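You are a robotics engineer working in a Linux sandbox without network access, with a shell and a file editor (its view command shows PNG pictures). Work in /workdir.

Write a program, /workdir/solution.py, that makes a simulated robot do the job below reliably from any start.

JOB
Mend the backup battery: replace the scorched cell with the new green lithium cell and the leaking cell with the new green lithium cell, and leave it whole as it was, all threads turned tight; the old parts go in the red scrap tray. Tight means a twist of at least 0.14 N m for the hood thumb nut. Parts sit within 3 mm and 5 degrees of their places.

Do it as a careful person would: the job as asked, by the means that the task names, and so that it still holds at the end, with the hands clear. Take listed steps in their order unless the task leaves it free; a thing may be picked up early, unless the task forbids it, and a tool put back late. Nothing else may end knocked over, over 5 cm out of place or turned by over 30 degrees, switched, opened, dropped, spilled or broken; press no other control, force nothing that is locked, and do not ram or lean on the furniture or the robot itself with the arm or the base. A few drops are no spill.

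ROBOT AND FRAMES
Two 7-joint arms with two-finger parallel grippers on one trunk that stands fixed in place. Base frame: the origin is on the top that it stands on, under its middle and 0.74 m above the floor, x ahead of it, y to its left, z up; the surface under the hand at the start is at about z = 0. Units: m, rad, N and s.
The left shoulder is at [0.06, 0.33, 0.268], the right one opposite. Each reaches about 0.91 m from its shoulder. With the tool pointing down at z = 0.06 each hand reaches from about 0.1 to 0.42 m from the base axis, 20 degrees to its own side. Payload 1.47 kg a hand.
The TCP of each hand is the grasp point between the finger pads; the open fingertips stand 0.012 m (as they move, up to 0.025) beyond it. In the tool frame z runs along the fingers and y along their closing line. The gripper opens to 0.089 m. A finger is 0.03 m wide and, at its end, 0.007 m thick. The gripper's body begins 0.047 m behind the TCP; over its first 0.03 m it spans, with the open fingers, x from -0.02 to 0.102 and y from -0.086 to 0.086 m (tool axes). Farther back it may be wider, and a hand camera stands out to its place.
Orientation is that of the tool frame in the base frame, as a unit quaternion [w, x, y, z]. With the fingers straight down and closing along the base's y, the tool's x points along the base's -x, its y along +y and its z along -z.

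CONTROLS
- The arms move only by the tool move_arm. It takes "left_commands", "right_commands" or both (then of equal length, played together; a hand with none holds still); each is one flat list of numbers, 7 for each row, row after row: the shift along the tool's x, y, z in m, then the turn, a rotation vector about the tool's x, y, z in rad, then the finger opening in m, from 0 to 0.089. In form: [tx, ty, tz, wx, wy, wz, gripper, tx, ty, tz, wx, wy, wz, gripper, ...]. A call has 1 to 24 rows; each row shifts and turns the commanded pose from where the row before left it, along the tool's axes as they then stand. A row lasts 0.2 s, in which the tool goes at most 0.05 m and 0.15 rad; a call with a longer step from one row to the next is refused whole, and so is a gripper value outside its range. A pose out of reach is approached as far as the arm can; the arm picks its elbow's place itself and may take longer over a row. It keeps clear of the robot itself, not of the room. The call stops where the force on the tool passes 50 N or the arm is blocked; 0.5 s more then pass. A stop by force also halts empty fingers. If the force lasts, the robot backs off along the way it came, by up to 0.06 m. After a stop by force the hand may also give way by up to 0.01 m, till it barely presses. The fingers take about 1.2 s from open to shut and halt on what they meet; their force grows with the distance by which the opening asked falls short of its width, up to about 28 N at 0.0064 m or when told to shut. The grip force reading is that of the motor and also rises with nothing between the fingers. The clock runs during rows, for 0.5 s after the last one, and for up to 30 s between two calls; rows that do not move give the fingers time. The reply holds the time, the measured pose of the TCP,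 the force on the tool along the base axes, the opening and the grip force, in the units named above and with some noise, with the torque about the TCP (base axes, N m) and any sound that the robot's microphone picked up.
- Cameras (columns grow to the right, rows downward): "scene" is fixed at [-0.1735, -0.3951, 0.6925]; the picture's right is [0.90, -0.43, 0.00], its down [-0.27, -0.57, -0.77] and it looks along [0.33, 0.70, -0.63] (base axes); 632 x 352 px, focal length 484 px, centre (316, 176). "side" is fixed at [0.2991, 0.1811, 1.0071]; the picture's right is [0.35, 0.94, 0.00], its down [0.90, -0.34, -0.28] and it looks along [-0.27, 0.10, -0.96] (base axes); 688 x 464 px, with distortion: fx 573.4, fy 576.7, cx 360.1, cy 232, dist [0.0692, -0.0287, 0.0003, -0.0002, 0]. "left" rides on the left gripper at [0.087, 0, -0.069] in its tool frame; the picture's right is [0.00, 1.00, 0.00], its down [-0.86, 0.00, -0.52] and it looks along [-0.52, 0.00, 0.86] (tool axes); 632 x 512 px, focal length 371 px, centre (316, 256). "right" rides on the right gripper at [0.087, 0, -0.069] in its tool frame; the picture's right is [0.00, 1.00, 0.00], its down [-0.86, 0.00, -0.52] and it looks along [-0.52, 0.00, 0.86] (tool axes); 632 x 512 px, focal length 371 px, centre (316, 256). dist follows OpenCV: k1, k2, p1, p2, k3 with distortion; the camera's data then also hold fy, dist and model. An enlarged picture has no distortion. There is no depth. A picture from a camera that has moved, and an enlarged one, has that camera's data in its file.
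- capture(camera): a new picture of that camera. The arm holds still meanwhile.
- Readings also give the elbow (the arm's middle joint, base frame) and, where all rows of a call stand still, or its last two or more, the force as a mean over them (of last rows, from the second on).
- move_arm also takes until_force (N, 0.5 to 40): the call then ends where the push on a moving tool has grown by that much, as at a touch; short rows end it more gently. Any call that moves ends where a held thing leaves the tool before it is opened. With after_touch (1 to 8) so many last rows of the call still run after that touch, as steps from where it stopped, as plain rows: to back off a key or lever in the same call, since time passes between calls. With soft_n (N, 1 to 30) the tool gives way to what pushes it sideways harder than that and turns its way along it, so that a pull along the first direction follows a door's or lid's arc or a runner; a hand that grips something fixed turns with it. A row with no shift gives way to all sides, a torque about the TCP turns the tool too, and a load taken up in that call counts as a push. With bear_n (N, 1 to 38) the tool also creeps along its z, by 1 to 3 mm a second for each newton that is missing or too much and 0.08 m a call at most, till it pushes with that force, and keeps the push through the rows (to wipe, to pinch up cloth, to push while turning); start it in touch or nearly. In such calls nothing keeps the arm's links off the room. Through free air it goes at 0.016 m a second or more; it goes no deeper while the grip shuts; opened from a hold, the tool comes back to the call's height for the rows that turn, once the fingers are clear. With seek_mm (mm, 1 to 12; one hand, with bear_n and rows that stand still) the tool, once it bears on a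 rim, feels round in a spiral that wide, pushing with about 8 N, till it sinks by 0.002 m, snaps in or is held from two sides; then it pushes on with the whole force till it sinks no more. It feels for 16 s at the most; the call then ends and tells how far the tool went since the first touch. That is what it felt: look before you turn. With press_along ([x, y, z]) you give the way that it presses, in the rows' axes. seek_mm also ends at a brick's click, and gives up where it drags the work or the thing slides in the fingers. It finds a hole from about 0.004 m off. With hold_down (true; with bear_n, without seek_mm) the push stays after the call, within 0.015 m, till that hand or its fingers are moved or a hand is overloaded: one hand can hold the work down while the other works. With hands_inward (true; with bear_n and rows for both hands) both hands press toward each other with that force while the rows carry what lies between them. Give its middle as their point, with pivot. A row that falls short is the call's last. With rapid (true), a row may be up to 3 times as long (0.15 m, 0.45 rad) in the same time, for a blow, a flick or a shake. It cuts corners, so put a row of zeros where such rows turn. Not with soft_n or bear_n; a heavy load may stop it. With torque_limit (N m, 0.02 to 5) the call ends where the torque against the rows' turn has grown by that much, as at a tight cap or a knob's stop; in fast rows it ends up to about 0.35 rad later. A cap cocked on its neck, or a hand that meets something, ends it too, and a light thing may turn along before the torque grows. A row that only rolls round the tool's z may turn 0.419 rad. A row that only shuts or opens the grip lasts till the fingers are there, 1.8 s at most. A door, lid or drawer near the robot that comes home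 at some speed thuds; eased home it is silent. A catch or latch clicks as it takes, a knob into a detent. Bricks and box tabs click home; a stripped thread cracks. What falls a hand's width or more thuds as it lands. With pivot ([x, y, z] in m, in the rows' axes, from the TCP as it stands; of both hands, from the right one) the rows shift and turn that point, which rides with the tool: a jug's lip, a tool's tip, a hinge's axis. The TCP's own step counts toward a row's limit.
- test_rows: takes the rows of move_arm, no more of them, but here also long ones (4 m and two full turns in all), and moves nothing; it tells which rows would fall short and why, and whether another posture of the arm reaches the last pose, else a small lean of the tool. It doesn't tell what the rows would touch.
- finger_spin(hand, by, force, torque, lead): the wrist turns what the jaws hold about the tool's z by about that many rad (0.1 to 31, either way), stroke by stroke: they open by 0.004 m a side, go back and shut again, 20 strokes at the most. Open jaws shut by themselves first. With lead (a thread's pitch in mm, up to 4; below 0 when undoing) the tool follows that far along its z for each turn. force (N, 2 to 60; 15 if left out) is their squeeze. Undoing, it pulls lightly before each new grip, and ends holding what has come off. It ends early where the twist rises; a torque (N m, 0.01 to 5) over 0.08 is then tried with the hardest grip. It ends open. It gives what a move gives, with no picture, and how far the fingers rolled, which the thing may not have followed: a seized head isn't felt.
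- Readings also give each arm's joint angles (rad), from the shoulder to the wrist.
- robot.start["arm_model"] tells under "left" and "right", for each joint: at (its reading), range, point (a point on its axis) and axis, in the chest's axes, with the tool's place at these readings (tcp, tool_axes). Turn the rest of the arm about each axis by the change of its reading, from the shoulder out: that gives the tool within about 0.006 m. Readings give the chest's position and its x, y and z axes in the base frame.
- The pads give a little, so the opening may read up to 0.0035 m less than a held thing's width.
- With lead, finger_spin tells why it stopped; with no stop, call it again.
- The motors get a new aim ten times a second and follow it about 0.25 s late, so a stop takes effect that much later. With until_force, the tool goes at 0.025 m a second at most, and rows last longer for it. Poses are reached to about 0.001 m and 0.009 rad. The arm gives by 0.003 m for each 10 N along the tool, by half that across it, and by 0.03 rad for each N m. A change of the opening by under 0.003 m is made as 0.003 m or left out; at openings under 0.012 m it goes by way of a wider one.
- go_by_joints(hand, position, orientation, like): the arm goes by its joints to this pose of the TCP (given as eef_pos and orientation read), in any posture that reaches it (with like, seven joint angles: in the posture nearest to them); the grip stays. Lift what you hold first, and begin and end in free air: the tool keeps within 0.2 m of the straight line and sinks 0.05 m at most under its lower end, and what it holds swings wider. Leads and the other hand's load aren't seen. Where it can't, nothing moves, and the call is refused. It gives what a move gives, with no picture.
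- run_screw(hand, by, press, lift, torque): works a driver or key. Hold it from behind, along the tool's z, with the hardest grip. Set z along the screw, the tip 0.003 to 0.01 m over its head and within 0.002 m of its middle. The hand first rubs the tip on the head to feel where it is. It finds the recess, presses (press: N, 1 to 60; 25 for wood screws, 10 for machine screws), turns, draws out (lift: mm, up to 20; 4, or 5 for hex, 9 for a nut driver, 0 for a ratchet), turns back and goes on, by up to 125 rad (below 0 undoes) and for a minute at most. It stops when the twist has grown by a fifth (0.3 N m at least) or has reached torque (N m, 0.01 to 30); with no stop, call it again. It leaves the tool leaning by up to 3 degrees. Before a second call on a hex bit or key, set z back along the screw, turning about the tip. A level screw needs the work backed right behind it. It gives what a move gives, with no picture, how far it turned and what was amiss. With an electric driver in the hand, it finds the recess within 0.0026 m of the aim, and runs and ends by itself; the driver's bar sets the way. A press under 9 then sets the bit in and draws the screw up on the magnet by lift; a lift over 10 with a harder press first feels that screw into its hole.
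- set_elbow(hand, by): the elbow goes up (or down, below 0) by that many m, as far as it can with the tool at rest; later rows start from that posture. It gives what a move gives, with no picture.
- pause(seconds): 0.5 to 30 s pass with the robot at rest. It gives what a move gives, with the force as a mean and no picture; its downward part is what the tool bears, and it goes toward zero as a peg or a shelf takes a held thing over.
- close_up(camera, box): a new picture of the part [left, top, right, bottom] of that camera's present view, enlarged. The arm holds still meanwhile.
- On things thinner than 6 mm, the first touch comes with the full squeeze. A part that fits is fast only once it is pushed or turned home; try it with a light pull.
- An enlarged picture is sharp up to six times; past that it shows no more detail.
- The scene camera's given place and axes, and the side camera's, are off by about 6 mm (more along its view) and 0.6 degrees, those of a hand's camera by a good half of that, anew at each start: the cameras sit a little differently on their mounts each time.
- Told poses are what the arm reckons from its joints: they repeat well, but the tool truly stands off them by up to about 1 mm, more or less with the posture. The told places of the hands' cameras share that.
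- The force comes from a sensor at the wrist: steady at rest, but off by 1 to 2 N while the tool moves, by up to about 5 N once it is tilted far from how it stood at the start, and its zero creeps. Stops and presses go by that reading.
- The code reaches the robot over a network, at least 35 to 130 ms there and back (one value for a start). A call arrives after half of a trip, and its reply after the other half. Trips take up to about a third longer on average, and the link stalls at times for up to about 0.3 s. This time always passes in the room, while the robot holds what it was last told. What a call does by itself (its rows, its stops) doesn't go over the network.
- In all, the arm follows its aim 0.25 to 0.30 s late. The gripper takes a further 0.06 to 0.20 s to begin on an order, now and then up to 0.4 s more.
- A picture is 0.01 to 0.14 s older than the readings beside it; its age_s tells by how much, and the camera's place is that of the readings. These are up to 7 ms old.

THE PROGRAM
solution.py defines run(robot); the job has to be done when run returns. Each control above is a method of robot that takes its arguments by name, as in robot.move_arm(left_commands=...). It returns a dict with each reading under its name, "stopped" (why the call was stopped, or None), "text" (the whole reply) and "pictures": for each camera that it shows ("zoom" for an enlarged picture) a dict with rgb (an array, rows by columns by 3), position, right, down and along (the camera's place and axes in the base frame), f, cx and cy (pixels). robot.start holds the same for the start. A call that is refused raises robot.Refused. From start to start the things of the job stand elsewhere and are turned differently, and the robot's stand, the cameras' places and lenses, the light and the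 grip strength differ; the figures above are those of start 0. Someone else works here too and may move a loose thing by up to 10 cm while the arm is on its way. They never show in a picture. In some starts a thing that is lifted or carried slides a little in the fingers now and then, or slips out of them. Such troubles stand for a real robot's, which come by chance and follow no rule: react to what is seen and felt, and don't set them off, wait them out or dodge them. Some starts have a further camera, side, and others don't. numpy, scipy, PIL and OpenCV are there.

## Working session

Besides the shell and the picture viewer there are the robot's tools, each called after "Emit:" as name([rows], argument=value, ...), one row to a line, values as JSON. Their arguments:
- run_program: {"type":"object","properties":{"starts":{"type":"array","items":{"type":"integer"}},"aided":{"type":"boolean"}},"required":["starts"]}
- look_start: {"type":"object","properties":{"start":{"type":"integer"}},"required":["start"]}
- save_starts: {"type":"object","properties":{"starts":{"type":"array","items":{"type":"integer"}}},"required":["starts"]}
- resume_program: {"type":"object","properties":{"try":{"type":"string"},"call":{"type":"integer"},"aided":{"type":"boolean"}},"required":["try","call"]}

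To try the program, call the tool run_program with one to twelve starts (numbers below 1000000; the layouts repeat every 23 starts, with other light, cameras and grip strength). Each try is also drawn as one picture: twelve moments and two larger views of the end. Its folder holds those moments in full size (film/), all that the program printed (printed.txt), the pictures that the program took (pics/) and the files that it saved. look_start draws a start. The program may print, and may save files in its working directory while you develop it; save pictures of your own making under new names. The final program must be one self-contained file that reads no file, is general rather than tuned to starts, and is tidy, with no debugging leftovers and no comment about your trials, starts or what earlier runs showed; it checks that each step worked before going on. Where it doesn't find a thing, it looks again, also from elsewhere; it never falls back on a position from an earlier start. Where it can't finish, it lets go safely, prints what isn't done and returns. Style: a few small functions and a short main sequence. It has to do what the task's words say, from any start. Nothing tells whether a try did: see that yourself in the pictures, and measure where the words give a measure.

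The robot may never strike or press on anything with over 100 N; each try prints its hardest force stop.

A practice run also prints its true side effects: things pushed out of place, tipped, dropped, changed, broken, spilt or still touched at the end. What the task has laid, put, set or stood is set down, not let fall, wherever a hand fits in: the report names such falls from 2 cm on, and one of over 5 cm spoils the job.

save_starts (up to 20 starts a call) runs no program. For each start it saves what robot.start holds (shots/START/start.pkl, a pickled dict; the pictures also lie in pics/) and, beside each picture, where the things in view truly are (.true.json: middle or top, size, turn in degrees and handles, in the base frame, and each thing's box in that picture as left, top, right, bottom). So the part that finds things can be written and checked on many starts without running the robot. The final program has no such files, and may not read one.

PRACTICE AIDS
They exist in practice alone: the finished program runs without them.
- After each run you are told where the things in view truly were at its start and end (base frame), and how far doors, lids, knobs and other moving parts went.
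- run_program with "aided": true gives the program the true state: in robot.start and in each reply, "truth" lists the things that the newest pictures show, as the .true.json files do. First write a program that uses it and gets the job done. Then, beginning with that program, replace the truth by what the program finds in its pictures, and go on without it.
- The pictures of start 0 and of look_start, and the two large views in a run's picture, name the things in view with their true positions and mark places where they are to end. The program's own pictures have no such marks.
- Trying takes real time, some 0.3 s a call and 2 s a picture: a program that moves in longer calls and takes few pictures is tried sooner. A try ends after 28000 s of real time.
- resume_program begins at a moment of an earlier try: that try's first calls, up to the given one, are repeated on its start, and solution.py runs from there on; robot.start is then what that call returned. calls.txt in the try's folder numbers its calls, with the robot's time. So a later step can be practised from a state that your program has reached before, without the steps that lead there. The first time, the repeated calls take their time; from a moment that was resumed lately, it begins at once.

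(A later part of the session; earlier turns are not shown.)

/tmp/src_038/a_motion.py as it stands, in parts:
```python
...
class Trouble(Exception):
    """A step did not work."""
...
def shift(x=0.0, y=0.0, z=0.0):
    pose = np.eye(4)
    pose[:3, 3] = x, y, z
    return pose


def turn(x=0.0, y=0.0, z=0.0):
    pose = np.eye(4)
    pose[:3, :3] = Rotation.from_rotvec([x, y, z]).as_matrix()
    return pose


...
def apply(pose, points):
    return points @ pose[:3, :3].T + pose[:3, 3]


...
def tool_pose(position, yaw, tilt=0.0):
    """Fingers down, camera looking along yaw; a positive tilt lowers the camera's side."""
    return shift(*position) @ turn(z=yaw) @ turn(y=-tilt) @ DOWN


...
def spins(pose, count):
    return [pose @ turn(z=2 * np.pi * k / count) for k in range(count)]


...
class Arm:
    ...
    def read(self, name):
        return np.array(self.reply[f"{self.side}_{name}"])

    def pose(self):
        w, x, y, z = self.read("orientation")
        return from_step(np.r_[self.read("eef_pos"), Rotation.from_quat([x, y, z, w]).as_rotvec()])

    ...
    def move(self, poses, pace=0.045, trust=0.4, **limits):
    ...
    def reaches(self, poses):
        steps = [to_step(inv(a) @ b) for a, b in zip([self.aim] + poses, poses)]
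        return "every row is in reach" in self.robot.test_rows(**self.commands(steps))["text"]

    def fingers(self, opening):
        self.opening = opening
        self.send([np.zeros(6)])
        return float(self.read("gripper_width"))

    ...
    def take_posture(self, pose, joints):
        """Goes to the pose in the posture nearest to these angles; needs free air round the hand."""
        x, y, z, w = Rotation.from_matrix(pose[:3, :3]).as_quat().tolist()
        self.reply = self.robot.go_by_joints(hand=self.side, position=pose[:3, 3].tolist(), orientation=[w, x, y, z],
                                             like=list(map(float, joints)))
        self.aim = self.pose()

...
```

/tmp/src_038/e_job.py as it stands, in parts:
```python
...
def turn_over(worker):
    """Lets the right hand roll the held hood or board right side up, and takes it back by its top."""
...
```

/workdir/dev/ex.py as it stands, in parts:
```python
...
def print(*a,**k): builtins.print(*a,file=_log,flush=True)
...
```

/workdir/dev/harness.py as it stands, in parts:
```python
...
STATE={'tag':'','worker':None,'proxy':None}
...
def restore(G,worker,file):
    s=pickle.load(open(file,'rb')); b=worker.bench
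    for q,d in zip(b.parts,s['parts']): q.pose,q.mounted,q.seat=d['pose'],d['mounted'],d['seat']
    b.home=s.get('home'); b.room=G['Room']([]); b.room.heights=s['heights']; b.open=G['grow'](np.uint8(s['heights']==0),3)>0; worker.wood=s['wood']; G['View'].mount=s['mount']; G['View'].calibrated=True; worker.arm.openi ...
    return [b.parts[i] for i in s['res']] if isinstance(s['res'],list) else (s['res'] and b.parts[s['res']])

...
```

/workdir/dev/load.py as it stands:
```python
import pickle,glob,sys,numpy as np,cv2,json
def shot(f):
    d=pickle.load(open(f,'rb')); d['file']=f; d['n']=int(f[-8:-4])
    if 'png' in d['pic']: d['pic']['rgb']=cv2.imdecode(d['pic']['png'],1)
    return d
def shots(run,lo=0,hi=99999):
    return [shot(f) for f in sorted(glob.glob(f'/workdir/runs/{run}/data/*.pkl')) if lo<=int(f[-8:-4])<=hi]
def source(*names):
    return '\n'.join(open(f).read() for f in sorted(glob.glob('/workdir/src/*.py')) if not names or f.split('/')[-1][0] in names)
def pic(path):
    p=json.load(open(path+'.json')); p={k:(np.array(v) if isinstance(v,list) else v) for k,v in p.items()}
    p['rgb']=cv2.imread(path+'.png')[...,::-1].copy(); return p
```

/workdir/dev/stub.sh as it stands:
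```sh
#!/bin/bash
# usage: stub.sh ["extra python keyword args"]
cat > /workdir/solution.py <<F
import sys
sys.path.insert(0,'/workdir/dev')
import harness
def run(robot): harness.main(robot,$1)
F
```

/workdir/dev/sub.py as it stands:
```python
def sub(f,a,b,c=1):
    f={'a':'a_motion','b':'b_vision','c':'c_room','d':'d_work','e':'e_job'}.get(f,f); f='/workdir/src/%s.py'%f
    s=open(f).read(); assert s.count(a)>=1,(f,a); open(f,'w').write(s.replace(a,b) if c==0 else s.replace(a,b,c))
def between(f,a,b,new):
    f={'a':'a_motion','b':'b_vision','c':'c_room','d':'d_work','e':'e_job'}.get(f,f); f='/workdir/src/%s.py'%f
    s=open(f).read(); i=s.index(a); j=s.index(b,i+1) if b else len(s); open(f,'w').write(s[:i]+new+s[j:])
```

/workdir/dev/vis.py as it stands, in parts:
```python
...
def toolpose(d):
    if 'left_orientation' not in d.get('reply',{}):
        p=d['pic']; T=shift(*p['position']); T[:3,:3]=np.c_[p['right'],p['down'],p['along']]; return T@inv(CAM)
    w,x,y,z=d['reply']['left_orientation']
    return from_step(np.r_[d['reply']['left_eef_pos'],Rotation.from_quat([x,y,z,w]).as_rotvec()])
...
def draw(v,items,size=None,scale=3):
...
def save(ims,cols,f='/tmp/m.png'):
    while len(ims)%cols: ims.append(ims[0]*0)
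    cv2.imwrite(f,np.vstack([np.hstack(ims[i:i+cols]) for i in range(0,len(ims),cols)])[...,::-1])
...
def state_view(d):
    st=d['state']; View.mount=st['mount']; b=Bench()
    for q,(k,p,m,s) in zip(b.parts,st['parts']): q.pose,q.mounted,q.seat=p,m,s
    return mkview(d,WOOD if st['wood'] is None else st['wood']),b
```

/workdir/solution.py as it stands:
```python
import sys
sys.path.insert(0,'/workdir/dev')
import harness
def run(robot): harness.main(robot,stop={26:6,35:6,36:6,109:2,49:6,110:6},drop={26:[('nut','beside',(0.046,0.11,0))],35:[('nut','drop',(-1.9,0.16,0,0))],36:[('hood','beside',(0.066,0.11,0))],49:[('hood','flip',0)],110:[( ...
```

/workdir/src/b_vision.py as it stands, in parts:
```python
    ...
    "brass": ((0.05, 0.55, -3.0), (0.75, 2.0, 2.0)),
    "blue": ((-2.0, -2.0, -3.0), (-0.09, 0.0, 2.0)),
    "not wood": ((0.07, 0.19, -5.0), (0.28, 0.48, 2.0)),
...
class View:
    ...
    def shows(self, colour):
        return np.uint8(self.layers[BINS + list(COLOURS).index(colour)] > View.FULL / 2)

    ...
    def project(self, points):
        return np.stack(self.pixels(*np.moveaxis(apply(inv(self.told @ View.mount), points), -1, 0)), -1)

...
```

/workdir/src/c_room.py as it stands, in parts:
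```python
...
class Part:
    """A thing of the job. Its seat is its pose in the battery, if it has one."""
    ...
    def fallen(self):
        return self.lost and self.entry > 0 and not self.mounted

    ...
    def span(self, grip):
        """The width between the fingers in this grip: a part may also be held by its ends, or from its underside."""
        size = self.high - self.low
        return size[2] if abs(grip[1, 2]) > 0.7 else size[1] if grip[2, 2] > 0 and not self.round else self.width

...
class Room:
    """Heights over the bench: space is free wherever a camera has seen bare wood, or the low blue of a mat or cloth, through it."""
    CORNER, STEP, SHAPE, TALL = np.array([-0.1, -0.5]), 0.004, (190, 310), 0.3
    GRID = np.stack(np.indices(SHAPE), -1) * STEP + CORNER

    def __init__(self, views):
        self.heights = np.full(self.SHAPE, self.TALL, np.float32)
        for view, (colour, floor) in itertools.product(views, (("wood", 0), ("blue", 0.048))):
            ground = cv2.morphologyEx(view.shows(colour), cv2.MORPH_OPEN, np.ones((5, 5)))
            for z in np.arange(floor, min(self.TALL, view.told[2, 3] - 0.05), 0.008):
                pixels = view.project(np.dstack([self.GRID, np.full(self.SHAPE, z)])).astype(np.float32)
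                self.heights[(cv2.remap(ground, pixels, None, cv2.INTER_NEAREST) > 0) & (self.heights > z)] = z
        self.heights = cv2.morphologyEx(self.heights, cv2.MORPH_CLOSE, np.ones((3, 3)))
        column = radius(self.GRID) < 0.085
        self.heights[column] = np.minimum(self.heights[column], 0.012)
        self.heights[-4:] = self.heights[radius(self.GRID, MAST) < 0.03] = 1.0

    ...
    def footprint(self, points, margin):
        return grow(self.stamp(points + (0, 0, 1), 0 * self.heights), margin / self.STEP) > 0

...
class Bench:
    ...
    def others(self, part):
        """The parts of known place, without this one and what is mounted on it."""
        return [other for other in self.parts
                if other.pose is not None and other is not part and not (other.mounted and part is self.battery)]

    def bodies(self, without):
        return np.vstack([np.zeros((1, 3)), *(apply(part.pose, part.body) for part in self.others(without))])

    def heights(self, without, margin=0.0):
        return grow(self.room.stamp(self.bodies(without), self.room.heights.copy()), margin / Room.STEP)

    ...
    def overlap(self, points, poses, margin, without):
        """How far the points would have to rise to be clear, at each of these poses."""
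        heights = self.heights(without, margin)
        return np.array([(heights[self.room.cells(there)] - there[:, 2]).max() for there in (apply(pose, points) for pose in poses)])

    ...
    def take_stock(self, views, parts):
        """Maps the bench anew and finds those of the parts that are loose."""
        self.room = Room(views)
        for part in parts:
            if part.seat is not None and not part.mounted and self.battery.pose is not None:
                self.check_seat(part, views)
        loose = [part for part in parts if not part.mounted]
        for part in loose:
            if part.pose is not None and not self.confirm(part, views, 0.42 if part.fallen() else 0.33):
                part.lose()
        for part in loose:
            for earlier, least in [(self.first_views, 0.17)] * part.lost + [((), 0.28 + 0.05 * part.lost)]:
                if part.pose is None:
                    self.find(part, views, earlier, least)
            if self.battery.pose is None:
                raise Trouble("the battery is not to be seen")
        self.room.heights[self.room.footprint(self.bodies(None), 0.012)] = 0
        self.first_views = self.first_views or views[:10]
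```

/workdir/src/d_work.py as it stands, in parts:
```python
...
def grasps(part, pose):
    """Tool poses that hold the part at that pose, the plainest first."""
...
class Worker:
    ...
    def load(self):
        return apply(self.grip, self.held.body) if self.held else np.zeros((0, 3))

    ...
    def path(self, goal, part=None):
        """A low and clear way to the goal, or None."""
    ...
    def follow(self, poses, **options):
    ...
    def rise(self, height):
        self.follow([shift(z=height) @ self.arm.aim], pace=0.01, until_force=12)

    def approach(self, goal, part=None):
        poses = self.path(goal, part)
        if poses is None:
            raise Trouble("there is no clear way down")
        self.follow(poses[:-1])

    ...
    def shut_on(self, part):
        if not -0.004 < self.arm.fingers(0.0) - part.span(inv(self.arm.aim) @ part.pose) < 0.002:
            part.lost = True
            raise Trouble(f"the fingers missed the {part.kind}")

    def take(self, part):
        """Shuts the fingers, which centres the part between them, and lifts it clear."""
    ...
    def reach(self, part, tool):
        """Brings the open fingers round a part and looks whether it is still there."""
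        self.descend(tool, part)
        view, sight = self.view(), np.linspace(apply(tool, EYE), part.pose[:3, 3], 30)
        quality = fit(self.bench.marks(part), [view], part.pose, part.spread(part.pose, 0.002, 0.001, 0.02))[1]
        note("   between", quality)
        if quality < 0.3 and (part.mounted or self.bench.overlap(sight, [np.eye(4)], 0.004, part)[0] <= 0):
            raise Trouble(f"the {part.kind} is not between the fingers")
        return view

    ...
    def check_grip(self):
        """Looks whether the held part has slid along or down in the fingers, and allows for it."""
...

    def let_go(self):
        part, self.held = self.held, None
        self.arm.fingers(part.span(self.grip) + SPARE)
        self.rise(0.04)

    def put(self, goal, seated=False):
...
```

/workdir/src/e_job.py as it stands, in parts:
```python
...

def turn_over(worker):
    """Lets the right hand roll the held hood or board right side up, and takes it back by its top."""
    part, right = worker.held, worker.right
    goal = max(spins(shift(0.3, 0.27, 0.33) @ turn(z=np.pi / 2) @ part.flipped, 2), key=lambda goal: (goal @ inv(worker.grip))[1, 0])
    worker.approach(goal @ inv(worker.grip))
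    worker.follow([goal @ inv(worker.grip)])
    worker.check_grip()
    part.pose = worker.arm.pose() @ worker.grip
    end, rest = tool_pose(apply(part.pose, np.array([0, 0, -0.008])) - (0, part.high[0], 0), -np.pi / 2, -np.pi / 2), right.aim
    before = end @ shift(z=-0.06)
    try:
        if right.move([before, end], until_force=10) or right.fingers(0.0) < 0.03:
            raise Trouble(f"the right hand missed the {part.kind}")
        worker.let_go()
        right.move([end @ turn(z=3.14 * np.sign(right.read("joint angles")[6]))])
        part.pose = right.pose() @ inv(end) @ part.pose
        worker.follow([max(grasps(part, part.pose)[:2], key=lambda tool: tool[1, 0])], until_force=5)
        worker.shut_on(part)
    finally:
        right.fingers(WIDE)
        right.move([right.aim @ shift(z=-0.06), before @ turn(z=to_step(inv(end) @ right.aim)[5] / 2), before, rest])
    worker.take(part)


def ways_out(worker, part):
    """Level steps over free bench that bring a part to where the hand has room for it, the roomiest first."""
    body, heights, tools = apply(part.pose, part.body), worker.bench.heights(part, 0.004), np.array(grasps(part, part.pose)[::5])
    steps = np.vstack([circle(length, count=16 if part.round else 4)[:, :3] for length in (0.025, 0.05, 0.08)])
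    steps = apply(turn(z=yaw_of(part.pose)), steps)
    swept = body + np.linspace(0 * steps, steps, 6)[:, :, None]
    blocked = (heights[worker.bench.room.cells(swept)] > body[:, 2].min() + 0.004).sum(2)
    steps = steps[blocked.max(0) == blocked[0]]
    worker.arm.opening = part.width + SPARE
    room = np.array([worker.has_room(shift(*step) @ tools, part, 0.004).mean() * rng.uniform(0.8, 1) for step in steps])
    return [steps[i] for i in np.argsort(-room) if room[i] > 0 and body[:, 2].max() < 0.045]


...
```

View /tmp/m.png

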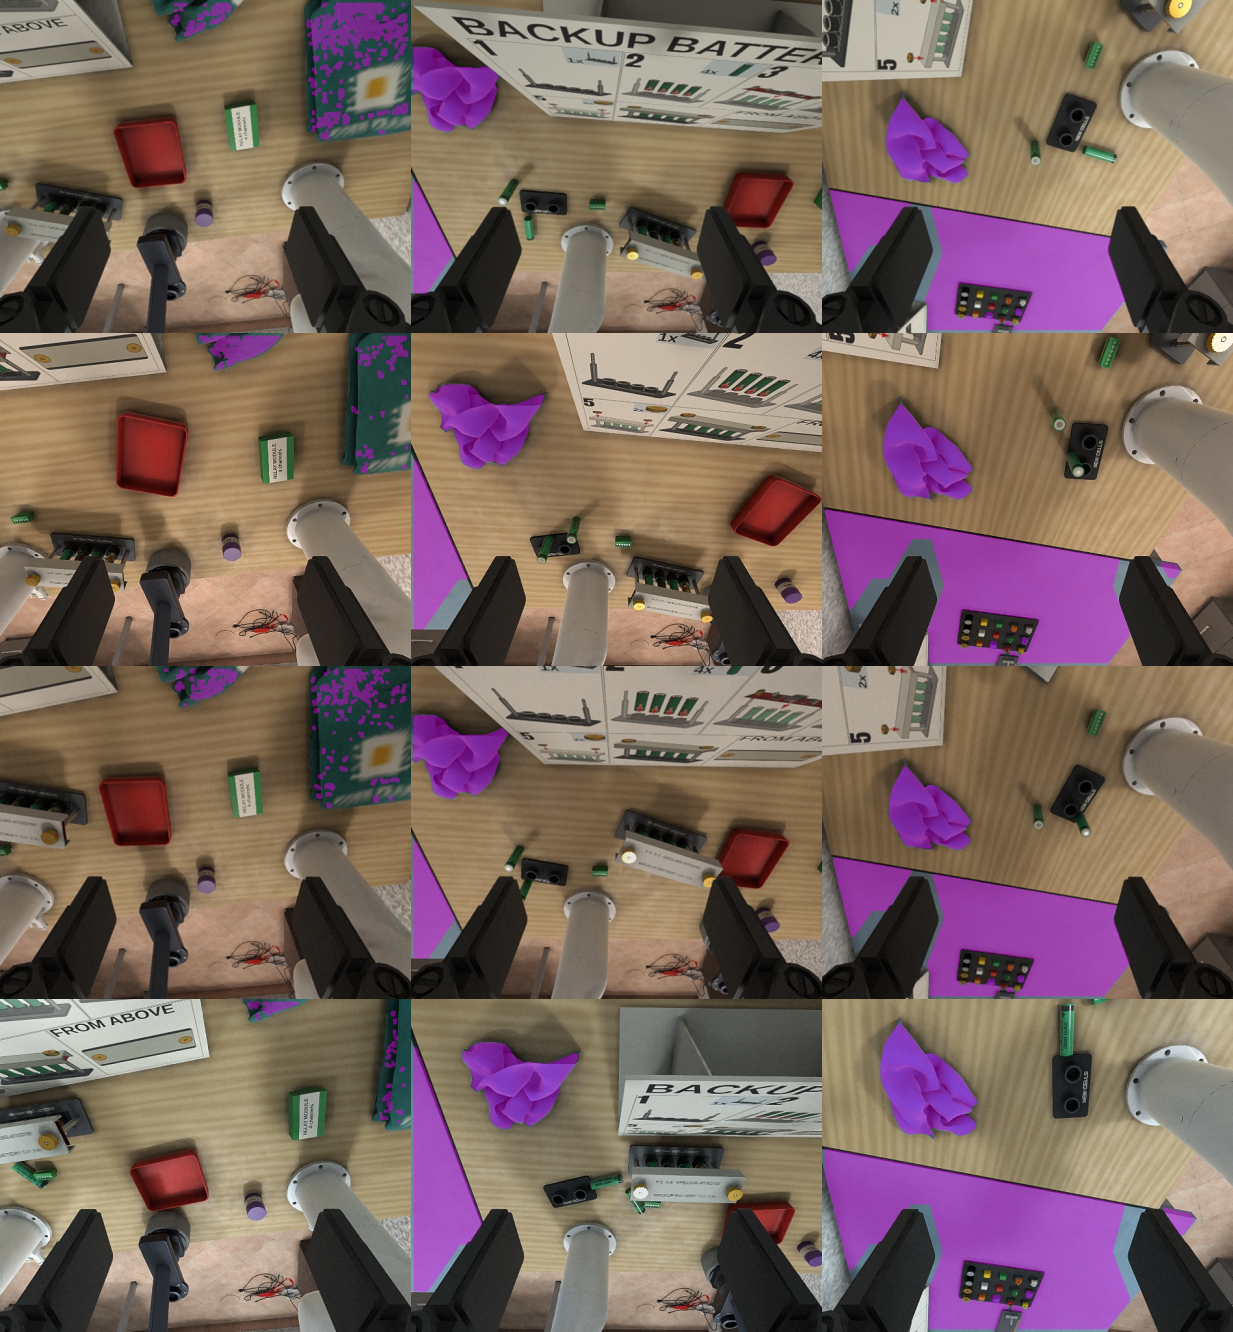

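```bash
cd /workdir && PYTHONPATH=dev python3 - <<'E'
from sub import *
sub('b','''    "blue": ((-2.0, -2.0, -3.0), (-0.09, 0.0, 2.0)),''','''    "blue": ((-2.5, -2.0, -3.0), (-0.09, 0.11, 2.0)),''')
between('c','    """Heights over the bench','    CORNER','''    """Heights over the bench: space is free wherever a camera has seen bare wood through it, or low blue cloth."""
''')
between('c','        self.heights = np.full(self.SHAPE, self.TALL','        self.heights = cv2.morphologyEx','''        self.heights, self.soft = np.full(self.SHAPE, self.TALL, np.float32), np.zeros(self.SHAPE, bool)
        for view in views:
            ground = cv2.morphologyEx(np.dstack([view.shows("wood"), view.shows("blue")]), cv2.MORPH_OPEN, np.ones((5, 5)))
            for z in np.arange(0, min(self.TALL, view.told[2, 3] - 0.05), 0.008):
                pixels = view.project(np.dstack([self.GRID, np.full(self.SHAPE, z)])).astype(np.float32)
                wood, cloth = np.moveaxis(cv2.remap(ground, pixels, None, cv2.INTER_NEAREST) > 0, 2, 0)
                self.heights[(wood | cloth & (z > 0.045)) & (self.heights > z)] = z
                self.soft |= cloth & (0 < z < 0.02)
''')
sub('c','''        self.room.heights[self.room.footprint(self.bodies(None), 0.012)] = 0
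''','''        for part in filter(Part.fallen, self.others(None)):
            near = self.room.soft & self.room.footprint(apply(part.pose, part.body), 0.04)
            self.room.heights[near] = np.minimum(self.room.heights[near], 0.001)
        self.room.heights[self.room.footprint(self.bodies(None), 0.012)] = 0
''')
between('e','def turn_over(','def ways_out','''def turn_over(worker):
    """Lets the right hand roll the held hood or board right side up, and takes it back by its top."""
    part, right = worker.held, worker.right
    goal = max(spins(shift(0.3, 0.27, 0.3) @ turn(z=np.pi / 2) @ part.flipped, 2), key=lambda goal: (goal @ inv(worker.grip))[1, 0])
    worker.approach(goal @ inv(worker.grip))
    worker.follow([goal @ inv(worker.grip)])
    worker.check_grip()
    part.pose, rest, joints = worker.arm.pose() @ worker.grip, right.aim, right.read("joint angles")
    end = tool_pose(apply(part.pose, np.array([0, 0, -0.008 * (part.kind == "hood")])) - (0, part.high[0], 0), -np.pi / 2, -np.pi / 2)
    try:
        if right.move([end @ shift(z=-0.06), end], until_force=10) or right.fingers(0.0) < 0.03:
            raise Trouble(f"the right hand missed the {part.kind}")
        worker.let_go(0.07)
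        right.move([end @ turn(z=angle * np.sign(right.read("joint angles")[6])) for angle in (np.pi / 2, np.pi)])
        part.pose = right.pose() @ inv(end) @ part.pose
        worker.follow([max(grasps(part, part.pose)[:2], key=lambda tool: tool[1, 0])], until_force=5)
        worker.shut_on(part)
    finally:
        right.fingers(WIDE)
        right.move([right.aim @ shift(z=-0.2)])
        right.take_posture(rest, joints)
    worker.take(part)


''')
sub('d','''    def let_go(self):
        part, self.held = self.held, None
        self.arm.fingers(part.span(self.grip) + SPARE)
        self.rise(0.04)
''','''    def let_go(self, rise=0.04):
        part, self.held = self.held, None
        self.arm.fingers(part.span(self.grip) + SPARE)
        self.rise(rise)
''')
sub('e','''    steps = steps[blocked.max(0) == blocked[0]]
''','''    steps = steps[blocked.max(0) <= blocked[0] + 0.005 * len(body)]
''')
s=open('dev/harness.py').read()
s=s.replace("b.open=G['grow'](np.uint8(s['heights']==0),3)>0; ","")
s=s.replace("    return [b.parts[i] for i in s['res']]","""    if b.first_views is None:
        from load import shots
        run=file.split('/')[3]; run=STATE.get('first',run)
        b.first_views=[G['View'](d['pic'],s['wood']) for d in shots(run,0,40)][:10]
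    return [b.parts[i] for i in s['res']]""")
open('dev/harness.py','w').write(s)
E
grep -n "^ *11[2-4]" runs/038_start110/calls.txt | cut -c1-150; dev/stub.sh "stop=2,resume=('038_start110',113)"
```

```text
112:112 205.1 s test_rows
113:113 208.0 s move_arm
114:114 208.9 s move_arm
```

Emit:
resume_program(try="038_start110", call=113, aided=true)

```text
start 110: the program ran to its end; ended at 745 s after 414 calls; force stops 0; side effects: none; picture: runs/039_start110/film.png
truly, at the start (base frame, m): backup battery base middle [0.111, 0.163, 0.054], turned -114.0 degrees; green lithium cell middle [0.111, 0.462, 0.009], turned 85.0 degrees; green lithium cell middle [0.236, 0.473, 0.033], turned 112.0 degrees; grey battery hood middle [0.111, 0.163, 0.082], turned -114.0 degrees; hood thumb nut middle [0.141, 0.231, 0.1], turned -114.0 degrees; hood thumb nut middle [0.081, 0.095, 0.1], turned -114.0 degrees; red scrap tray top [0.203, -0.029, 0.004], turned 87.0 degrees; battery leaflet middle [0.464, 0.165, 0.133], turned -94.0 degrees; teal t-shirt middle [0.479, -0.183, 0.035], its own corners (two of the hem, then the upper outer ends) [[0.56, -0.187, 0.002], [0.484, -0.206, 0.001], [0.463, -0.084, 0.001], [0.54, -0.256, 0.003]], the middle of its top edge [0.387, -0.13, 0.002], 17% lying open; red scrap tray middle [0.203, -0.029, 0.014], turned -93.0 degrees; blue cloth middle [0.43, 0.525, 0.022], its own corners [[0.35, 0.565, 0.009], [0.375, 0.535, 0.001], [0.477, 0.426, 0.001], [0.423, 0.607, 0.006]], 21% lying open; new cell holder middle [0.183, 0.42, 0.01], turned -95.0 degrees; six pole terminal middle [0.188, 0.302, 0.011], turned -92.0 degrees; relay box middle [0.228, -0.198, 0.013], turned -90.0 degrees
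truly, at the end (base frame, m): backup battery base middle [0.111, 0.163, 0.054], turned -114.0 degrees; green lithium cell middle [0.403, 0.502, 0.01], turned 75.0 degrees; green lithium cell middle [0.236, 0.473, 0.033], turned 112.0 degrees; grey battery hood middle [0.111, 0.163, 0.082], turned -114.0 degrees; hood thumb nut middle [0.141, 0.231, 0.1], turned -114.0 degrees; hood thumb nut middle [0.081, 0.095, 0.1], turned -114.0 degrees; red scrap tray top [0.203, -0.029, 0.004], turned 87.0 degrees; blue cloth middle [0.438, 0.523, 0.014], its own corners [[0.348, 0.55, 0.008], [0.382, 0.531, 0.001], [0.493, 0.417, 0.001], [0.422, 0.608, 0.004]], 24% lying open; folded teal t-shirt middle [0.293, -0.411, 0.031], turned -89.0 degrees; folded teal t-shirt middle [0.301, -0.406, 0.01], turned -91.0 degrees; new cell holder middle [0.183, 0.42, 0.01], turned -95.0 degrees; relay box middle [0.228, -0.198, 0.013], turned -90.0 degrees; battery leaflet middle [0.464, 0.165, 0.133], turned -94.0 degrees; teal t-shirt middle [0.479, -0.183, 0.035], its own corners (two of the hem, then the upper outer ends) [[0.56, -0.187, 0.002], [0.484, -0.206, 0.001], [0.463, -0.084, 0.001], [0.54, -0.256, 0.003]], the middle of its top edge [0.387, -0.13, 0.002], 17% lying open; six pole terminal middle [0.188, 0.302, 0.011], turned -92.0 degrees
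stand up spares: the new cell is not where it should be
stand up spares: the new cell is not between the fingers
stand up spares: the new cell is not where it should be
stand up spares: the new cell is not where it should be
stand up spares: the new cell is not where it should be
stand up spares: the new cell is not where it should be
stand up spares: the new cell is not where it should be
stand up spares: the new cell is not where it should be
Not done: 'stand up spares' and the steps after it.
```

```bash
cd /workdir && sed 's/ J \[[^]]*\]//' runs/039_start110/log.txt | grep -v 'confirm \(battery\|tray\|holder\)' | sed -n '/===== stand up spares 1/,/===== stand up spares 3/p' | grep -v -E 'set_ |capture|, 0\.3[34][0-9]*\] F' | cut -c1-140 | head -50
```

```text
===== stand up spares 1 @130
#131 230/10 move l 1  p [0.115, 0.5117, 0.0718] F [0.2, 0.2, 0.1] Tz 0.03 w 0.0501 
#132 232/10 move l 5 {'until_force': 12} p [0.1151, 0.5114, 0.111] F [0.2, 0.4, 0.3] Tz 0.03 w 0.0501 
#133 234/11 move l 1  p [0.1151, 0.5114, 0.111] F [0.1, 0.2, 0.0] Tz 0.03 w 0.0888 
confirm new cell 0.475 [0.1244 -0.1290 0.3514] [0.2364 0.4728 0.0651] 176.796
polarity 0.078 0.079
confirm new cell 0.063 [-8.64 -7.14 -1.80] [0.0706 0.4573 0.0069] 171.379
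find new cell (402 501 12 up0.0: 0.38) (394 503 12 up0.0: 0.34) (394 503 12 up0.0: 0.33) (402 500 12 up0.0: 0.31) (401 498 12 up0.0: 0.30) (
   tumbled? 0.455 [0.97 -0.23 0.00] 2.679
   tumbled? 0.459 [0.97 -0.23 0.05] 0.889
polarity 0.296 0.154
confirm new cell 0.455 [-0.0224 -0.1377 0.0501] [0.4336 0.4932 0.0119] -13.197
#177 292/39 move l 9  p [0.4016, 0.5016, 0.0841] F [-0.1, 0.4, 0.4] Tz 0.01 w 0.0348 
#180 296/40 move l 11  p [0.4019, 0.5009, 0.0715] F [-0.1, 0.2, 0.3] Tz 0.0 w 0.0348 
#183 298/41 move l 4  p [0.4017, 0.5001, 0.1315] F [0.0, 0.4, 0.2] Tz 0.0 w 0.0348 
   tumbled? 0.376 [0.97 -0.25 0.00] 1.291
   tumbled? 0.384 [0.97 -0.24 0.03] -0.014
polarity 0.269 0.100
confirm new cell 0.376 [-0.46 -0.43 -1.39] [0.4331 0.4928 0.0105] -14.488
#186 299/42 move l 1  p [0.4017, 0.5002, 0.1314] F [0.2, 0.2, 0.0] Tz 0.0 w 0.0348 
#188 302/43 move l 9  p [0.4003, 0.5006, 0.1319] F [0.0, 0.2, 0.3] Tz -0.01 w 0.0348 
#190 308/45 move l 11 {'until_force': 4} p [0.401, 0.5014, 0.0288] F [-0.3, 0.1, 3.8] Tz 0.01 w 0.0348 
#191 309/46 move l 2  p [0.401, 0.5014, 0.0289] F [-0.5, 0.0, 2.9] Tz 0.01 w 0.0348 
   arrived [0.52 -0.33 0.20 -0.01 -2.90 0.32]
   between 0.157
TROUBLE the new cell is not between the fingers 
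===== stand up spares 2 @192
#193 310/48 move l 1  p [0.4007, 0.5013, 0.0286] F [0.0, 0.0, 0.2] Tz 0.0 w 0.0507 
#194 312/50 move l 5 {'until_force': 12} p [0.4001, 0.5014, 0.0682] F [0.0, 0.3, 0.1] Tz 0.0 w 0.0507 
#195 314/51 move l 1  p [0.4001, 0.5013, 0.0681] F [0.0, 0.1, 0.1] Tz 0.0 w 0.0888 
confirm new cell 0.486 [-0.2601 0.1182 -0.0484] [0.2362 0.4729 0.0651] 176.796
   tumbled? 0.342 [0.97 -0.24 0.00] 1.634
   tumbled? 0.347 [0.96 -0.28 -0.04] -0.109
polarity 0.133 0.188
confirm new cell 0.342 [1.49 0.47 0.34] [0.4346 0.4932 0.0108] -14.164
find new cell (395 504 11 up0.0: 0.30) (395 504 10 up0.0: 0.30) (403 501 11 up0.0: 0.27) (403 501 11 up0.0: 0.27) (402 501 11 up0.0: 0.26) (
   tumbled? 0.367 [-0.93 0.36 0.00] 1.353
   tumbled? 0.369 [-0.93 0.36 -0.08] -0.797
polarity 0.187 0.128
confirm new cell 0.367 [0.0114 0.0607 -0.0433] [0.3644 0.5153 0.0106] 159.167
#240 373/76 move l 9  p [0.3965, 0.5043, 0.0767] F [0.0, 0.5, 0.2] Tz 0.0 w 0.0348 
#243 376/78 move l 12  p [0.396, 0.5038, 0.1308] F [0.0, 0.5, 0.2] Tz 0.01 w 0.0348 
#246 380/79 move l 11  p [0.3948, 0.504, 0.1365] F [0.1, 0.6, 0.2] Tz -0.01 w 0.0348 
   tumbled? 0.258 [-0.96 0.29 0.00] 0.213
   tumbled? 0.314 [-0.82 0.32 -0.48] -11.296
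polarity 0.135 0.073
confirm new cell 0.258 [-0.78 -2.72 -1.14] [0.3637 0.5126 0.0094] 163.291
TROUBLE the new cell is not where it should be 
===== stand up spares 3 @247
```

```bash
cd /workdir/dev && cat > /tmp/t11.py <<'E'
import sys; sys.path.insert(0,'/workdir/dev')
from vis import *
S=shots('039_start110',176,250); S=[d for d in S if toolpose(d)[2,3]<0.2]
ims=[]
for d in S[:6]:
    v,b=state_view(d); c=[s for s in b.spares if s.pose[2,2]<0.5][0]
    ims.append(draw(v,[(c.marks,c.pose)],(420,420),2)); print(d['n'])
save(ims,3)
E
python3 /tmp/t11.py | tr '\n' ' '
```

```text
178 181 184 192 241 244 
```

View /tmp/m.png

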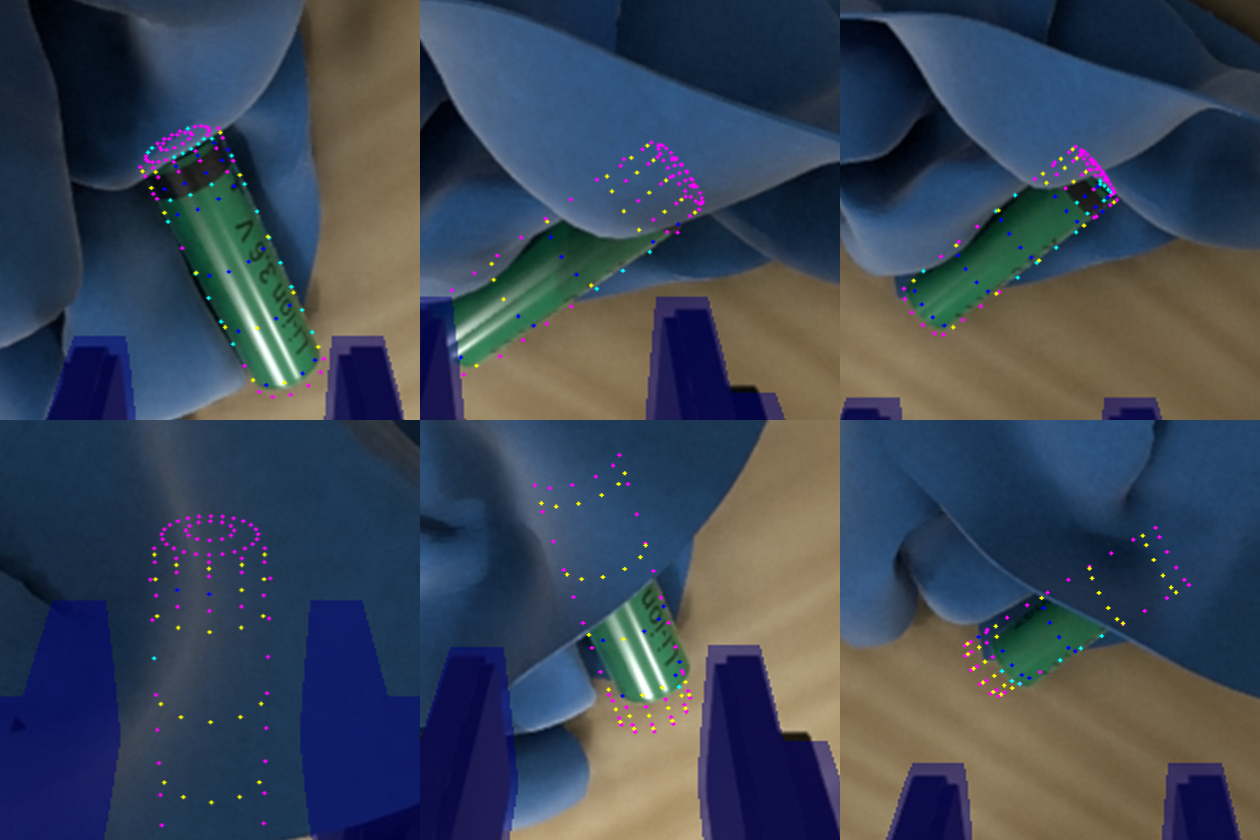

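```bash
cd /workdir && PYTHONPATH=dev python3 - <<'E'
from sub import *
sub('d','''        if quality < 0.3 and (part.mounted or self.bench.overlap(sight, [np.eye(4)], 0.004, part)[0] <= 0):
''','''        in_view = part.mounted or not part.fallen() and self.bench.overlap(sight, [np.eye(4)], 0.004, part)[0] <= 0
        if quality < 0.3 and in_view:
''')
E
dev/stub.sh "stop=2,resume=('038_start110',113)"
```

```text
(no output)
```

Emit:
resume_program(try="038_start110", call=113, aided=true)

```text
start 110: the program ran to its end; ended at 391 s after 136 calls; force stops 0; side effects: none; picture: runs/040_start110/film.png
truly, at the start (base frame, m): backup battery base middle [0.111, 0.163, 0.054], turned -114.0 degrees; green lithium cell middle [0.111, 0.462, 0.009], turned 85.0 degrees; green lithium cell middle [0.236, 0.473, 0.033], turned 112.0 degrees; grey battery hood middle [0.111, 0.163, 0.082], turned -114.0 degrees; hood thumb nut middle [0.141, 0.231, 0.1], turned -114.0 degrees; hood thumb nut middle [0.081, 0.095, 0.1], turned -114.0 degrees; red scrap tray top [0.203, -0.029, 0.004], turned 87.0 degrees; battery leaflet middle [0.464, 0.165, 0.133], turned -94.0 degrees; teal t-shirt middle [0.479, -0.183, 0.035], its own corners (two of the hem, then the upper outer ends) [[0.56, -0.187, 0.002], [0.484, -0.206, 0.001], [0.463, -0.084, 0.001], [0.54, -0.256, 0.003]], the middle of its top edge [0.387, -0.13, 0.002], 17% lying open; red scrap tray middle [0.203, -0.029, 0.014], turned -93.0 degrees; blue cloth middle [0.43, 0.525, 0.022], its own corners [[0.35, 0.565, 0.009], [0.375, 0.535, 0.001], [0.477, 0.426, 0.001], [0.423, 0.607, 0.006]], 21% lying open; new cell holder middle [0.183, 0.42, 0.01], turned -95.0 degrees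; six pole terminal middle [0.188, 0.302, 0.011], turned -92.0 degrees; relay box middle [0.228, -0.198, 0.013], turned -90.0 degrees
truly, at the end (base frame, m): backup battery base middle [0.111, 0.163, 0.054], turned -114.0 degrees; green lithium cell middle [0.129, 0.204, 0.043], turned -114.0 degrees; green lithium cell middle [0.261, 0.532, 0.033], turned -64.0 degrees; green lithium cell middle [0.105, 0.149, 0.043], turned -114.0 degrees; green lithium cell middle [0.236, 0.473, 0.033], turned 112.0 degrees; red contact board middle [0.111, 0.163, 0.083], turned -114.0 degrees; grey battery hood middle [0.111, 0.163, 0.082], turned -114.0 degrees; hood thumb nut middle [0.141, 0.231, 0.1], turned -114.0 degrees; hood thumb nut middle [0.081, 0.095, 0.1], turned -114.0 degrees; scorched cell middle [0.117, 0.177, 0.043], turned -114.0 degrees; leaking cell middle [0.092, 0.122, 0.043], turned -114.0 degrees; red scrap tray top [0.203, -0.029, 0.004], turned 87.0 degrees; blue cloth middle [0.43, 0.525, 0.022], its own corners [[0.35, 0.565, 0.009], [0.375, 0.535, 0.001], [0.477, 0.426, 0.001], [0.423, 0.607, 0.006]], 21% lying open; new cell holder middle [0.183, 0.42, 0.01], turned -95.0 degrees; six pole terminal middle [0.188, 0.302, 0.011], turned -92.0 degrees; folded teal t-shirt middle [0.293, -0.411, 0.031], turned -89.0 degrees
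stand up spares: the new cell is not where it should be
```

```bash
cd /workdir && grep "=====" runs/038_start49/log.txt | head -7; grep "=====" runs/038_start35/log.txt | tail -2; N=$(grep "===== take off hood 0" runs/038_start49/log.txt | sed 's/.*@//'); dev/stub.sh "stop=5,resume=('038_start49',$N),drop=[('hood','flip',0)]"; cat solution.py | tail -1
```

```text
===== survey 0 @1
===== survey 1 @54
===== stand up spares 0 @125
===== take off nut 0 @137
===== take off nut 0 @250
===== take off hood 0 @438
===== take off hood 1 @469
===== take off hood 0 @361
===== take off board 0 @394
def run(robot): harness.main(robot,stop=5,resume=('038_start49',438),drop=[('hood','flip',0)])
```

Emit:
resume_program(try="038_start49", call=438, aided=true)

```text
start 49: the program ran to its end; ended at 1143 s after 303 calls; force stops 0; side effects: none; picture: runs/041_start49/film.png
truly, at the start (base frame, m): backup battery base middle [0.317, 0.258, 0.054], turned -94.0 degrees; green lithium cell middle [0.321, 0.303, 0.043], turned -94.0 degrees; green lithium cell middle [0.186, 0.469, 0.039], turned -100.0 degrees; green lithium cell middle [0.316, 0.243, 0.043], turned -94.0 degrees; green lithium cell middle [0.234, 0.374, 0.033], turned -132.0 degrees; red contact board middle [0.317, 0.258, 0.083], turned -94.0 degrees; grey battery hood middle [0.317, 0.258, 0.082], turned -94.0 degrees; hood thumb nut middle [0.323, 0.332, 0.1], turned -94.0 degrees; hood thumb nut middle [0.312, 0.184, 0.1], turned -94.0 degrees; scorched cell middle [0.319, 0.273, 0.043], turned -94.0 degrees; leaking cell middle [0.314, 0.213, 0.043], turned -94.0 degrees; red scrap tray top [0.247, 0.013, 0.004], turned 128.0 degrees; battery leaflet middle [0.48, 0.21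, 0.133], turned -89.0 degrees; blue cloth middle [0.43, 0.525, 0.022], its own corners [[0.35, 0.564, 0.009], [0.375, 0.535, 0.001], [0.477, 0.426, 0.001], [0.423, 0.607, 0.006]], 21% lying open; red scrap tray middle [0.247, 0.013, 0.014], turned -52.0 degrees; teal t-shirt middle [0.479, -0.183, 0.035], its own corners (two of the hem, then the upper outer ends) [[0.56, -0.187, 0.002], [0.484, -0.206, 0.001], [0.463, -0.084, 0.001], [0.54, -0.256, 0.003]], the middle of its top edge [0.387, -0.13, 0.002], 17% lying open
truly, at the end (base frame, m): backup battery base middle [0.319, 0.26, 0.054], turned -93.0 degrees; green lithium cell middle [0.321, 0.305, 0.043], turned -92.0 degrees; green lithium cell middle [0.186, 0.469, 0.039], turned -100.0 degrees; green lithium cell middle [0.318, 0.245, 0.043], turned -93.0 degrees; green lithium cell middle [0.234, 0.374, 0.033], turned -132.0 degrees; red contact board middle [0.319, 0.26, 0.083], turned -93.0 degrees; grey battery hood middle [0.371, 0.236, 0.027], turned 90.0 degrees; hood thumb nut middle [0.296, 0.424, 0.007], turned 76.0 degrees; hood thumb nut middle [0.212, 0.135, 0.007], turned 60.0 degrees; scorched cell middle [0.32, 0.275, 0.043], turned -93.0 degrees; leaking cell middle [0.316, 0.215, 0.043], turned -93.0 degrees; red scrap tray top [0.247, 0.013, 0.004], turned 128.0 degrees; folded teal t-shirt middle [0.293, -0.411, 0.031], turned -89.0 degrees; relay box middle [0.228, -0.198, 0.013], turned -90.0 degrees; folded teal t-shirt middle [0.301, -0.406, 0.01], turned -91.0 degrees; red scrap tray middle [0.247, 0.013, 0.014], turned -52.0 degrees
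take off hood: the arm stopped: stopped in row 9 (left hand): the force on the tool changed by as much as was asked
take off hood: the hood is not to be seen
take off hood: the hood is not to be seen
take off hood: the hood is not to be seen
take off hood: the hood is not to be seen
take off hood: the hood is not to be seen
take off hood: the hood is not to be seen
take off hood: the hood is not to be seen
Not done: 'take off hood' and the steps after it.
```

```bash
cd /workdir && sed -n '/INJECT/,$p' runs/041_start49/log.txt | sed 's/stopped in row/row/' | cut -c1-230 | head -14;  sed -n '/INJECT/,$p' runs/041_start49/log.txt | grep "find hood" | head -2 | cut -c1-200
```

```text
INJECT hood flip 0
#458 666/13 move l 24  p [0.3065, 0.2665, 0.3283] F [0.0, 0.4, -1.0] Tz -0.01 w 0.0521 J [0.1, -0.8, 0.1, 2.4, 0.1, 1.5, 0.7] 
#459 668/15 move l 9  p [0.2998, 0.2703, 0.3286] F [0.2, 0.4, -1.1] Tz 0.01 w 0.0521 J [-0.2, -0.9, 0.3, 2.4, 0.2, 1.6, 1.5] 
#460 669/15 move l 1  p [0.2999, 0.2692, 0.3285] F [0.0, 0.2, -0.9] Tz 0.0 w 0.0521 J [-0.2, -0.9, 0.3, 2.4, 0.2, 1.6, 1.5] 
#461 capture
   grip hood 0.712 0.712 [0.95 -0.35 0.21]
#462 694/26 move r 15 {'until_force': 10} p [0.2997, 0.1817, 0.3138] F [0.2, 0.2, 0.3] Tz 0.04 w 0.0888 J [0.5, -0.1, 0.5, 2.4, 2.3, 1.0, -2.6] 
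#463 696/27 move r 1  p [0.2999, 0.1816, 0.3138] F [0.7, 0.0, 0.5] Tz 0.12 w 0.0521 J [0.5, -0.1, 0.5, 2.4, 2.3, 1.0, -2.6] 
#464 698/27 move l 1  p [0.2999, 0.2693, 0.3285] F [0.1, 0.1, -0.4] Tz 0.01 w 0.068 J [-0.2, -0.9, 0.3, 2.4, 0.2, 1.6, 1.5] 
#465 701/29 move l 8 {'until_force': 12} p [0.2994, 0.2693, 0.3978] F [0.0, 0.0, -0.4] Tz 0.0 w 0.068 J [-0.3, -0.8, 0.3, 2.2, 0.2, 1.7, 1.6] 
#466 704/31 move r 24  p [0.2999, 0.1813, 0.3133] F [0.5, 0.6, -0.1] Tz 0.08 w 0.0521 J [-0.7, -1.1, 1.4, 2.5, 2.8, 1.6, -3.1]  right hand out of reach, approached as far as the arm can: row 10 (row 10: the arm would meet the robo
#467 710/33 move l 9 {'until_force': 5} p [0.2874, 0.2684, 0.3204] F [0.0, 0.0, -0.4] Tz -0.01 w 0.0683 J [2.1, -2.0, 0.1, 3.2, -1.3, 2.2, 2.9] STOP row 9 (left hand): the force on the tool changed by as much left hand out of reac
#468 711/34 move r 1  p [0.3018, 0.1787, 0.3132] F [0.4, 0.5, 0.4] Tz 0.06 w 0.0888 J [-0.7, -1.1, 1.4, 2.5, 2.8, 1.6, -3.1]  heard: thud
#469 713/35 move r 5  p [0.3002, 0.0528, 0.3147] F [0.4, 0.8, 0.1] Tz 0.06 w 0.0888 J [-0.7, -1.2, 1.2, 2.9, 2.6, 1.9, -3.1]  right hand out of reach, approached as far as the arm can: row 4 (row 4: the arm would meet the robot's 
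find hood (373 236 20 up-0.9: 0.15) (24 -306 45 up0.9: 0.12) (37 -292 45 up-1.0: 0.10) (25 -301 20 up0.9: 0.10) (50 -287 51 up-0.9: 0.08) (36 -291 29 up0.9: 0.08) (572 387 22 up-1.0: 0.08) (42 -296 34
find hood (416 85 3 up-1.0: 0.33) (409 90 57 up-1.0: 0.32) (416 69 6 up-0.9: 0.29) (409 102 57 up-1.0: 0.28) (435 83 18 up1.0: 0.22) (435 98 34 up-1.0: 0.22) (441 85 12 up-1.0: 0.22) (440 110 11 up-1.
```

```bash
cd /workdir && python3 - <<'E'
import pickle,glob,numpy as np
s=pickle.load(open(sorted(glob.glob('shots/*/start.pkl'))[0],'rb'))
for h in ('left','right'):
    m=s['arm_model'][h]; print(h,{k:v for k,v in m.items() if k!='joints'} if 'joints' in m else list(m))
    for j in m['joints']: print('  ',j)
E
sed -n '/INJECT/,$p' runs/041_start49/log.txt | grep -E "^#46[69]" | cut -c150-500; cat dev/ik.py | head -40
```

```text
left ['at', 'range', 'point', 'axis', 'slides', 'tcp', 'tool_axes']
ch, approached as far as the arm can: row 10 (row 10: the arm would meet the robot's body; short by 0.0 m and 0.087 rad)
, approached as far as the arm can: row 4 (row 4: the arm would meet the robot's body; short by 0.034 m and 0.0 rad)
from vis import *
M=pickle.load(open(glob.glob('/workdir/shots/*/start.pkl')[0],'rb'))['arm_model']['left']
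AT=np.array(M['at']); RG=np.array(M['range']); PT=np.array(M['point'])+(0,0,0.2682); AX=np.array(M['axis'])/norm(M['axis'],axis=1)[:,None]
T0=shift(*(np.array(M['tcp'])+(0,0,0.2682))); T0[:3,:3]=np.array(M['tool_axes']).T
def fk(q):
    T=np.eye(4); R=Rotation.from_rotvec(AX*(q-AT)[:,None]).as_matrix(); Jm=[]
    for i in range(7):
        Jm.append((T[:3,:3]@AX[i],apply(T,PT[i]))); A=np.eye(4); A[:3,:3]=R[i]; A[:3,3]=PT[i]-R[i]@PT[i]; T=T@A
    T=T@T0
    return T,np.array([np.r_[np.cross(a,T[:3,3]-p),a] for a,p in Jm]).T
def step(q,goal,lock=False,it=12):
    for _ in range(it):
        T,Jm=fk(q); e=np.r_[goal[:3,3]-T[:3,3],Rotation.from_matrix(goal[:3,:3]@T[:3,:3].T).as_rotvec()]
        if norm(e)<3e-4: return q,True
        if lock: Jm[:,2]=0
        for k in range(3):
            d=Jm.T@np.linalg.solve(Jm@Jm.T+1e-5*np.eye(6),e); hit=((q+d<RG[:,0])&(q-RG[:,0]<1e-3))|((q+d>RG[:,1])&(RG[:,1]-q<1e-3))
            if not hit.any(): break
            Jm[:,hit]=0
        q=(q+d/max(1,abs(d).max()/0.3)).clip(*RG.T)
    return q,norm(e)<3e-3
def track(q,poses,lock=False):
    here=fk(q)[0]
    for p in poses:
        w=to_step(inv(here)@p); n=int(max(norm(w[:3])/0.04,norm(w[3:])/0.15))+1
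        for k in range(1,n+1):
            q,ok=step(q,here@from_step(w*k/n),lock)
            if not ok: return q,False
        here=p
    return q,TrueTraceback (most recent call last):
  File "<stdin>", line 5, in <module>
KeyError: 'joints'
```

```bash
cd /workdir && python3 - <<'E'
import pickle,glob,numpy as np
s=pickle.load(open(sorted(glob.glob('shots/*/start.pkl'))[0],'rb'))
for h in ('left','right'):
    m=s['arm_model'][h]; print(h,'axis7',m['axis'][6],'toolz',m['tool_axes'][2],m['range'])
E
sed -n '466p' runs/041_start49/calls.txt; ls runs/041_start49/ runs/041_start49/film
```

```text
left axis7 [-0.0005, 0.0017, 1.0] toolz [0.0005, -0.0017, -1.0] [[-3.05433, 3.05433], [-2.02458, 2.05949], [-3.05433, 3.05433], [-0.05236, 3.15905], [-3.05433, 3.05433], [-1.65806, 3.10669], [-3.05433, 3.05433]]
right axis7 [0.0015, -0.0028, -1.0] toolz [0.0015, -0.0028, -1.0] [[-3.05433, 3.05433], [-2.02458, 2.05949], [-3.05433, 3.05433], [-0.05236, 3.15905], [-3.05433, 3.05433], [-1.65806, 3.10669], [-3.05433, 3.05433]]
466 704.0 s move_arm
runs/041_start49/:
calls.txt
data
film
film.png
log.txt
pics
printed.txt
solution.py
source.py

runs/041_start49/film:
00_0s.png
01_38s.png
02_88s.png
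03_143s.png
04_208s.png
05_298s.png
06_369s.png
07_509s.png
08_629s.png
09_878s.png
10_1029s.png
11_1143s.png
```

```bash
cd /workdir && PYTHONPATH=dev python3 - <<'E'
from sub import *
between('e','    try:\n        if right.move([end @ shift','    worker.take(part)\n\n\ndef ways_out','''    way = [end @ shift(z=-0.06), end, end @ turn(z=np.pi / 2), end @ turn(z=np.pi)]
    if not right.reaches(way):
        way[2] = end @ turn(z=-np.pi / 2)
    try:
        if not right.reaches(way) or right.move(way[:2], until_force=10) or right.fingers(0.0) < 0.03:
            raise Trouble(f"the right hand cannot take the {part.kind}")
        worker.let_go(0.07)
        right.move(way[2:])
        part.pose = right.pose() @ inv(end) @ part.pose
        worker.follow([max(grasps(part, part.pose)[:2], key=lambda tool: tool[1, 0])], until_force=5)
        worker.shut_on(part)
    finally:
        right.fingers(WIDE)
        right.move([right.aim @ shift(z=-0.08)])
        right.take_posture(rest, joints)
''')
E
sed -n '/^def turn_over/,/^def ways_out/p' src/e_job.py | tail -20 | head -3
```

```text
    end = tool_pose(apply(part.pose, np.array([0, 0, -0.008 * (part.kind == "hood")])) - (0, part.high[0], 0), -np.pi / 2, -np.pi / 2)
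    way = [end @ shift(z=-0.06), end, end @ turn(z=np.pi / 2), end @ turn(z=np.pi)]
    if not right.reaches(way):
```

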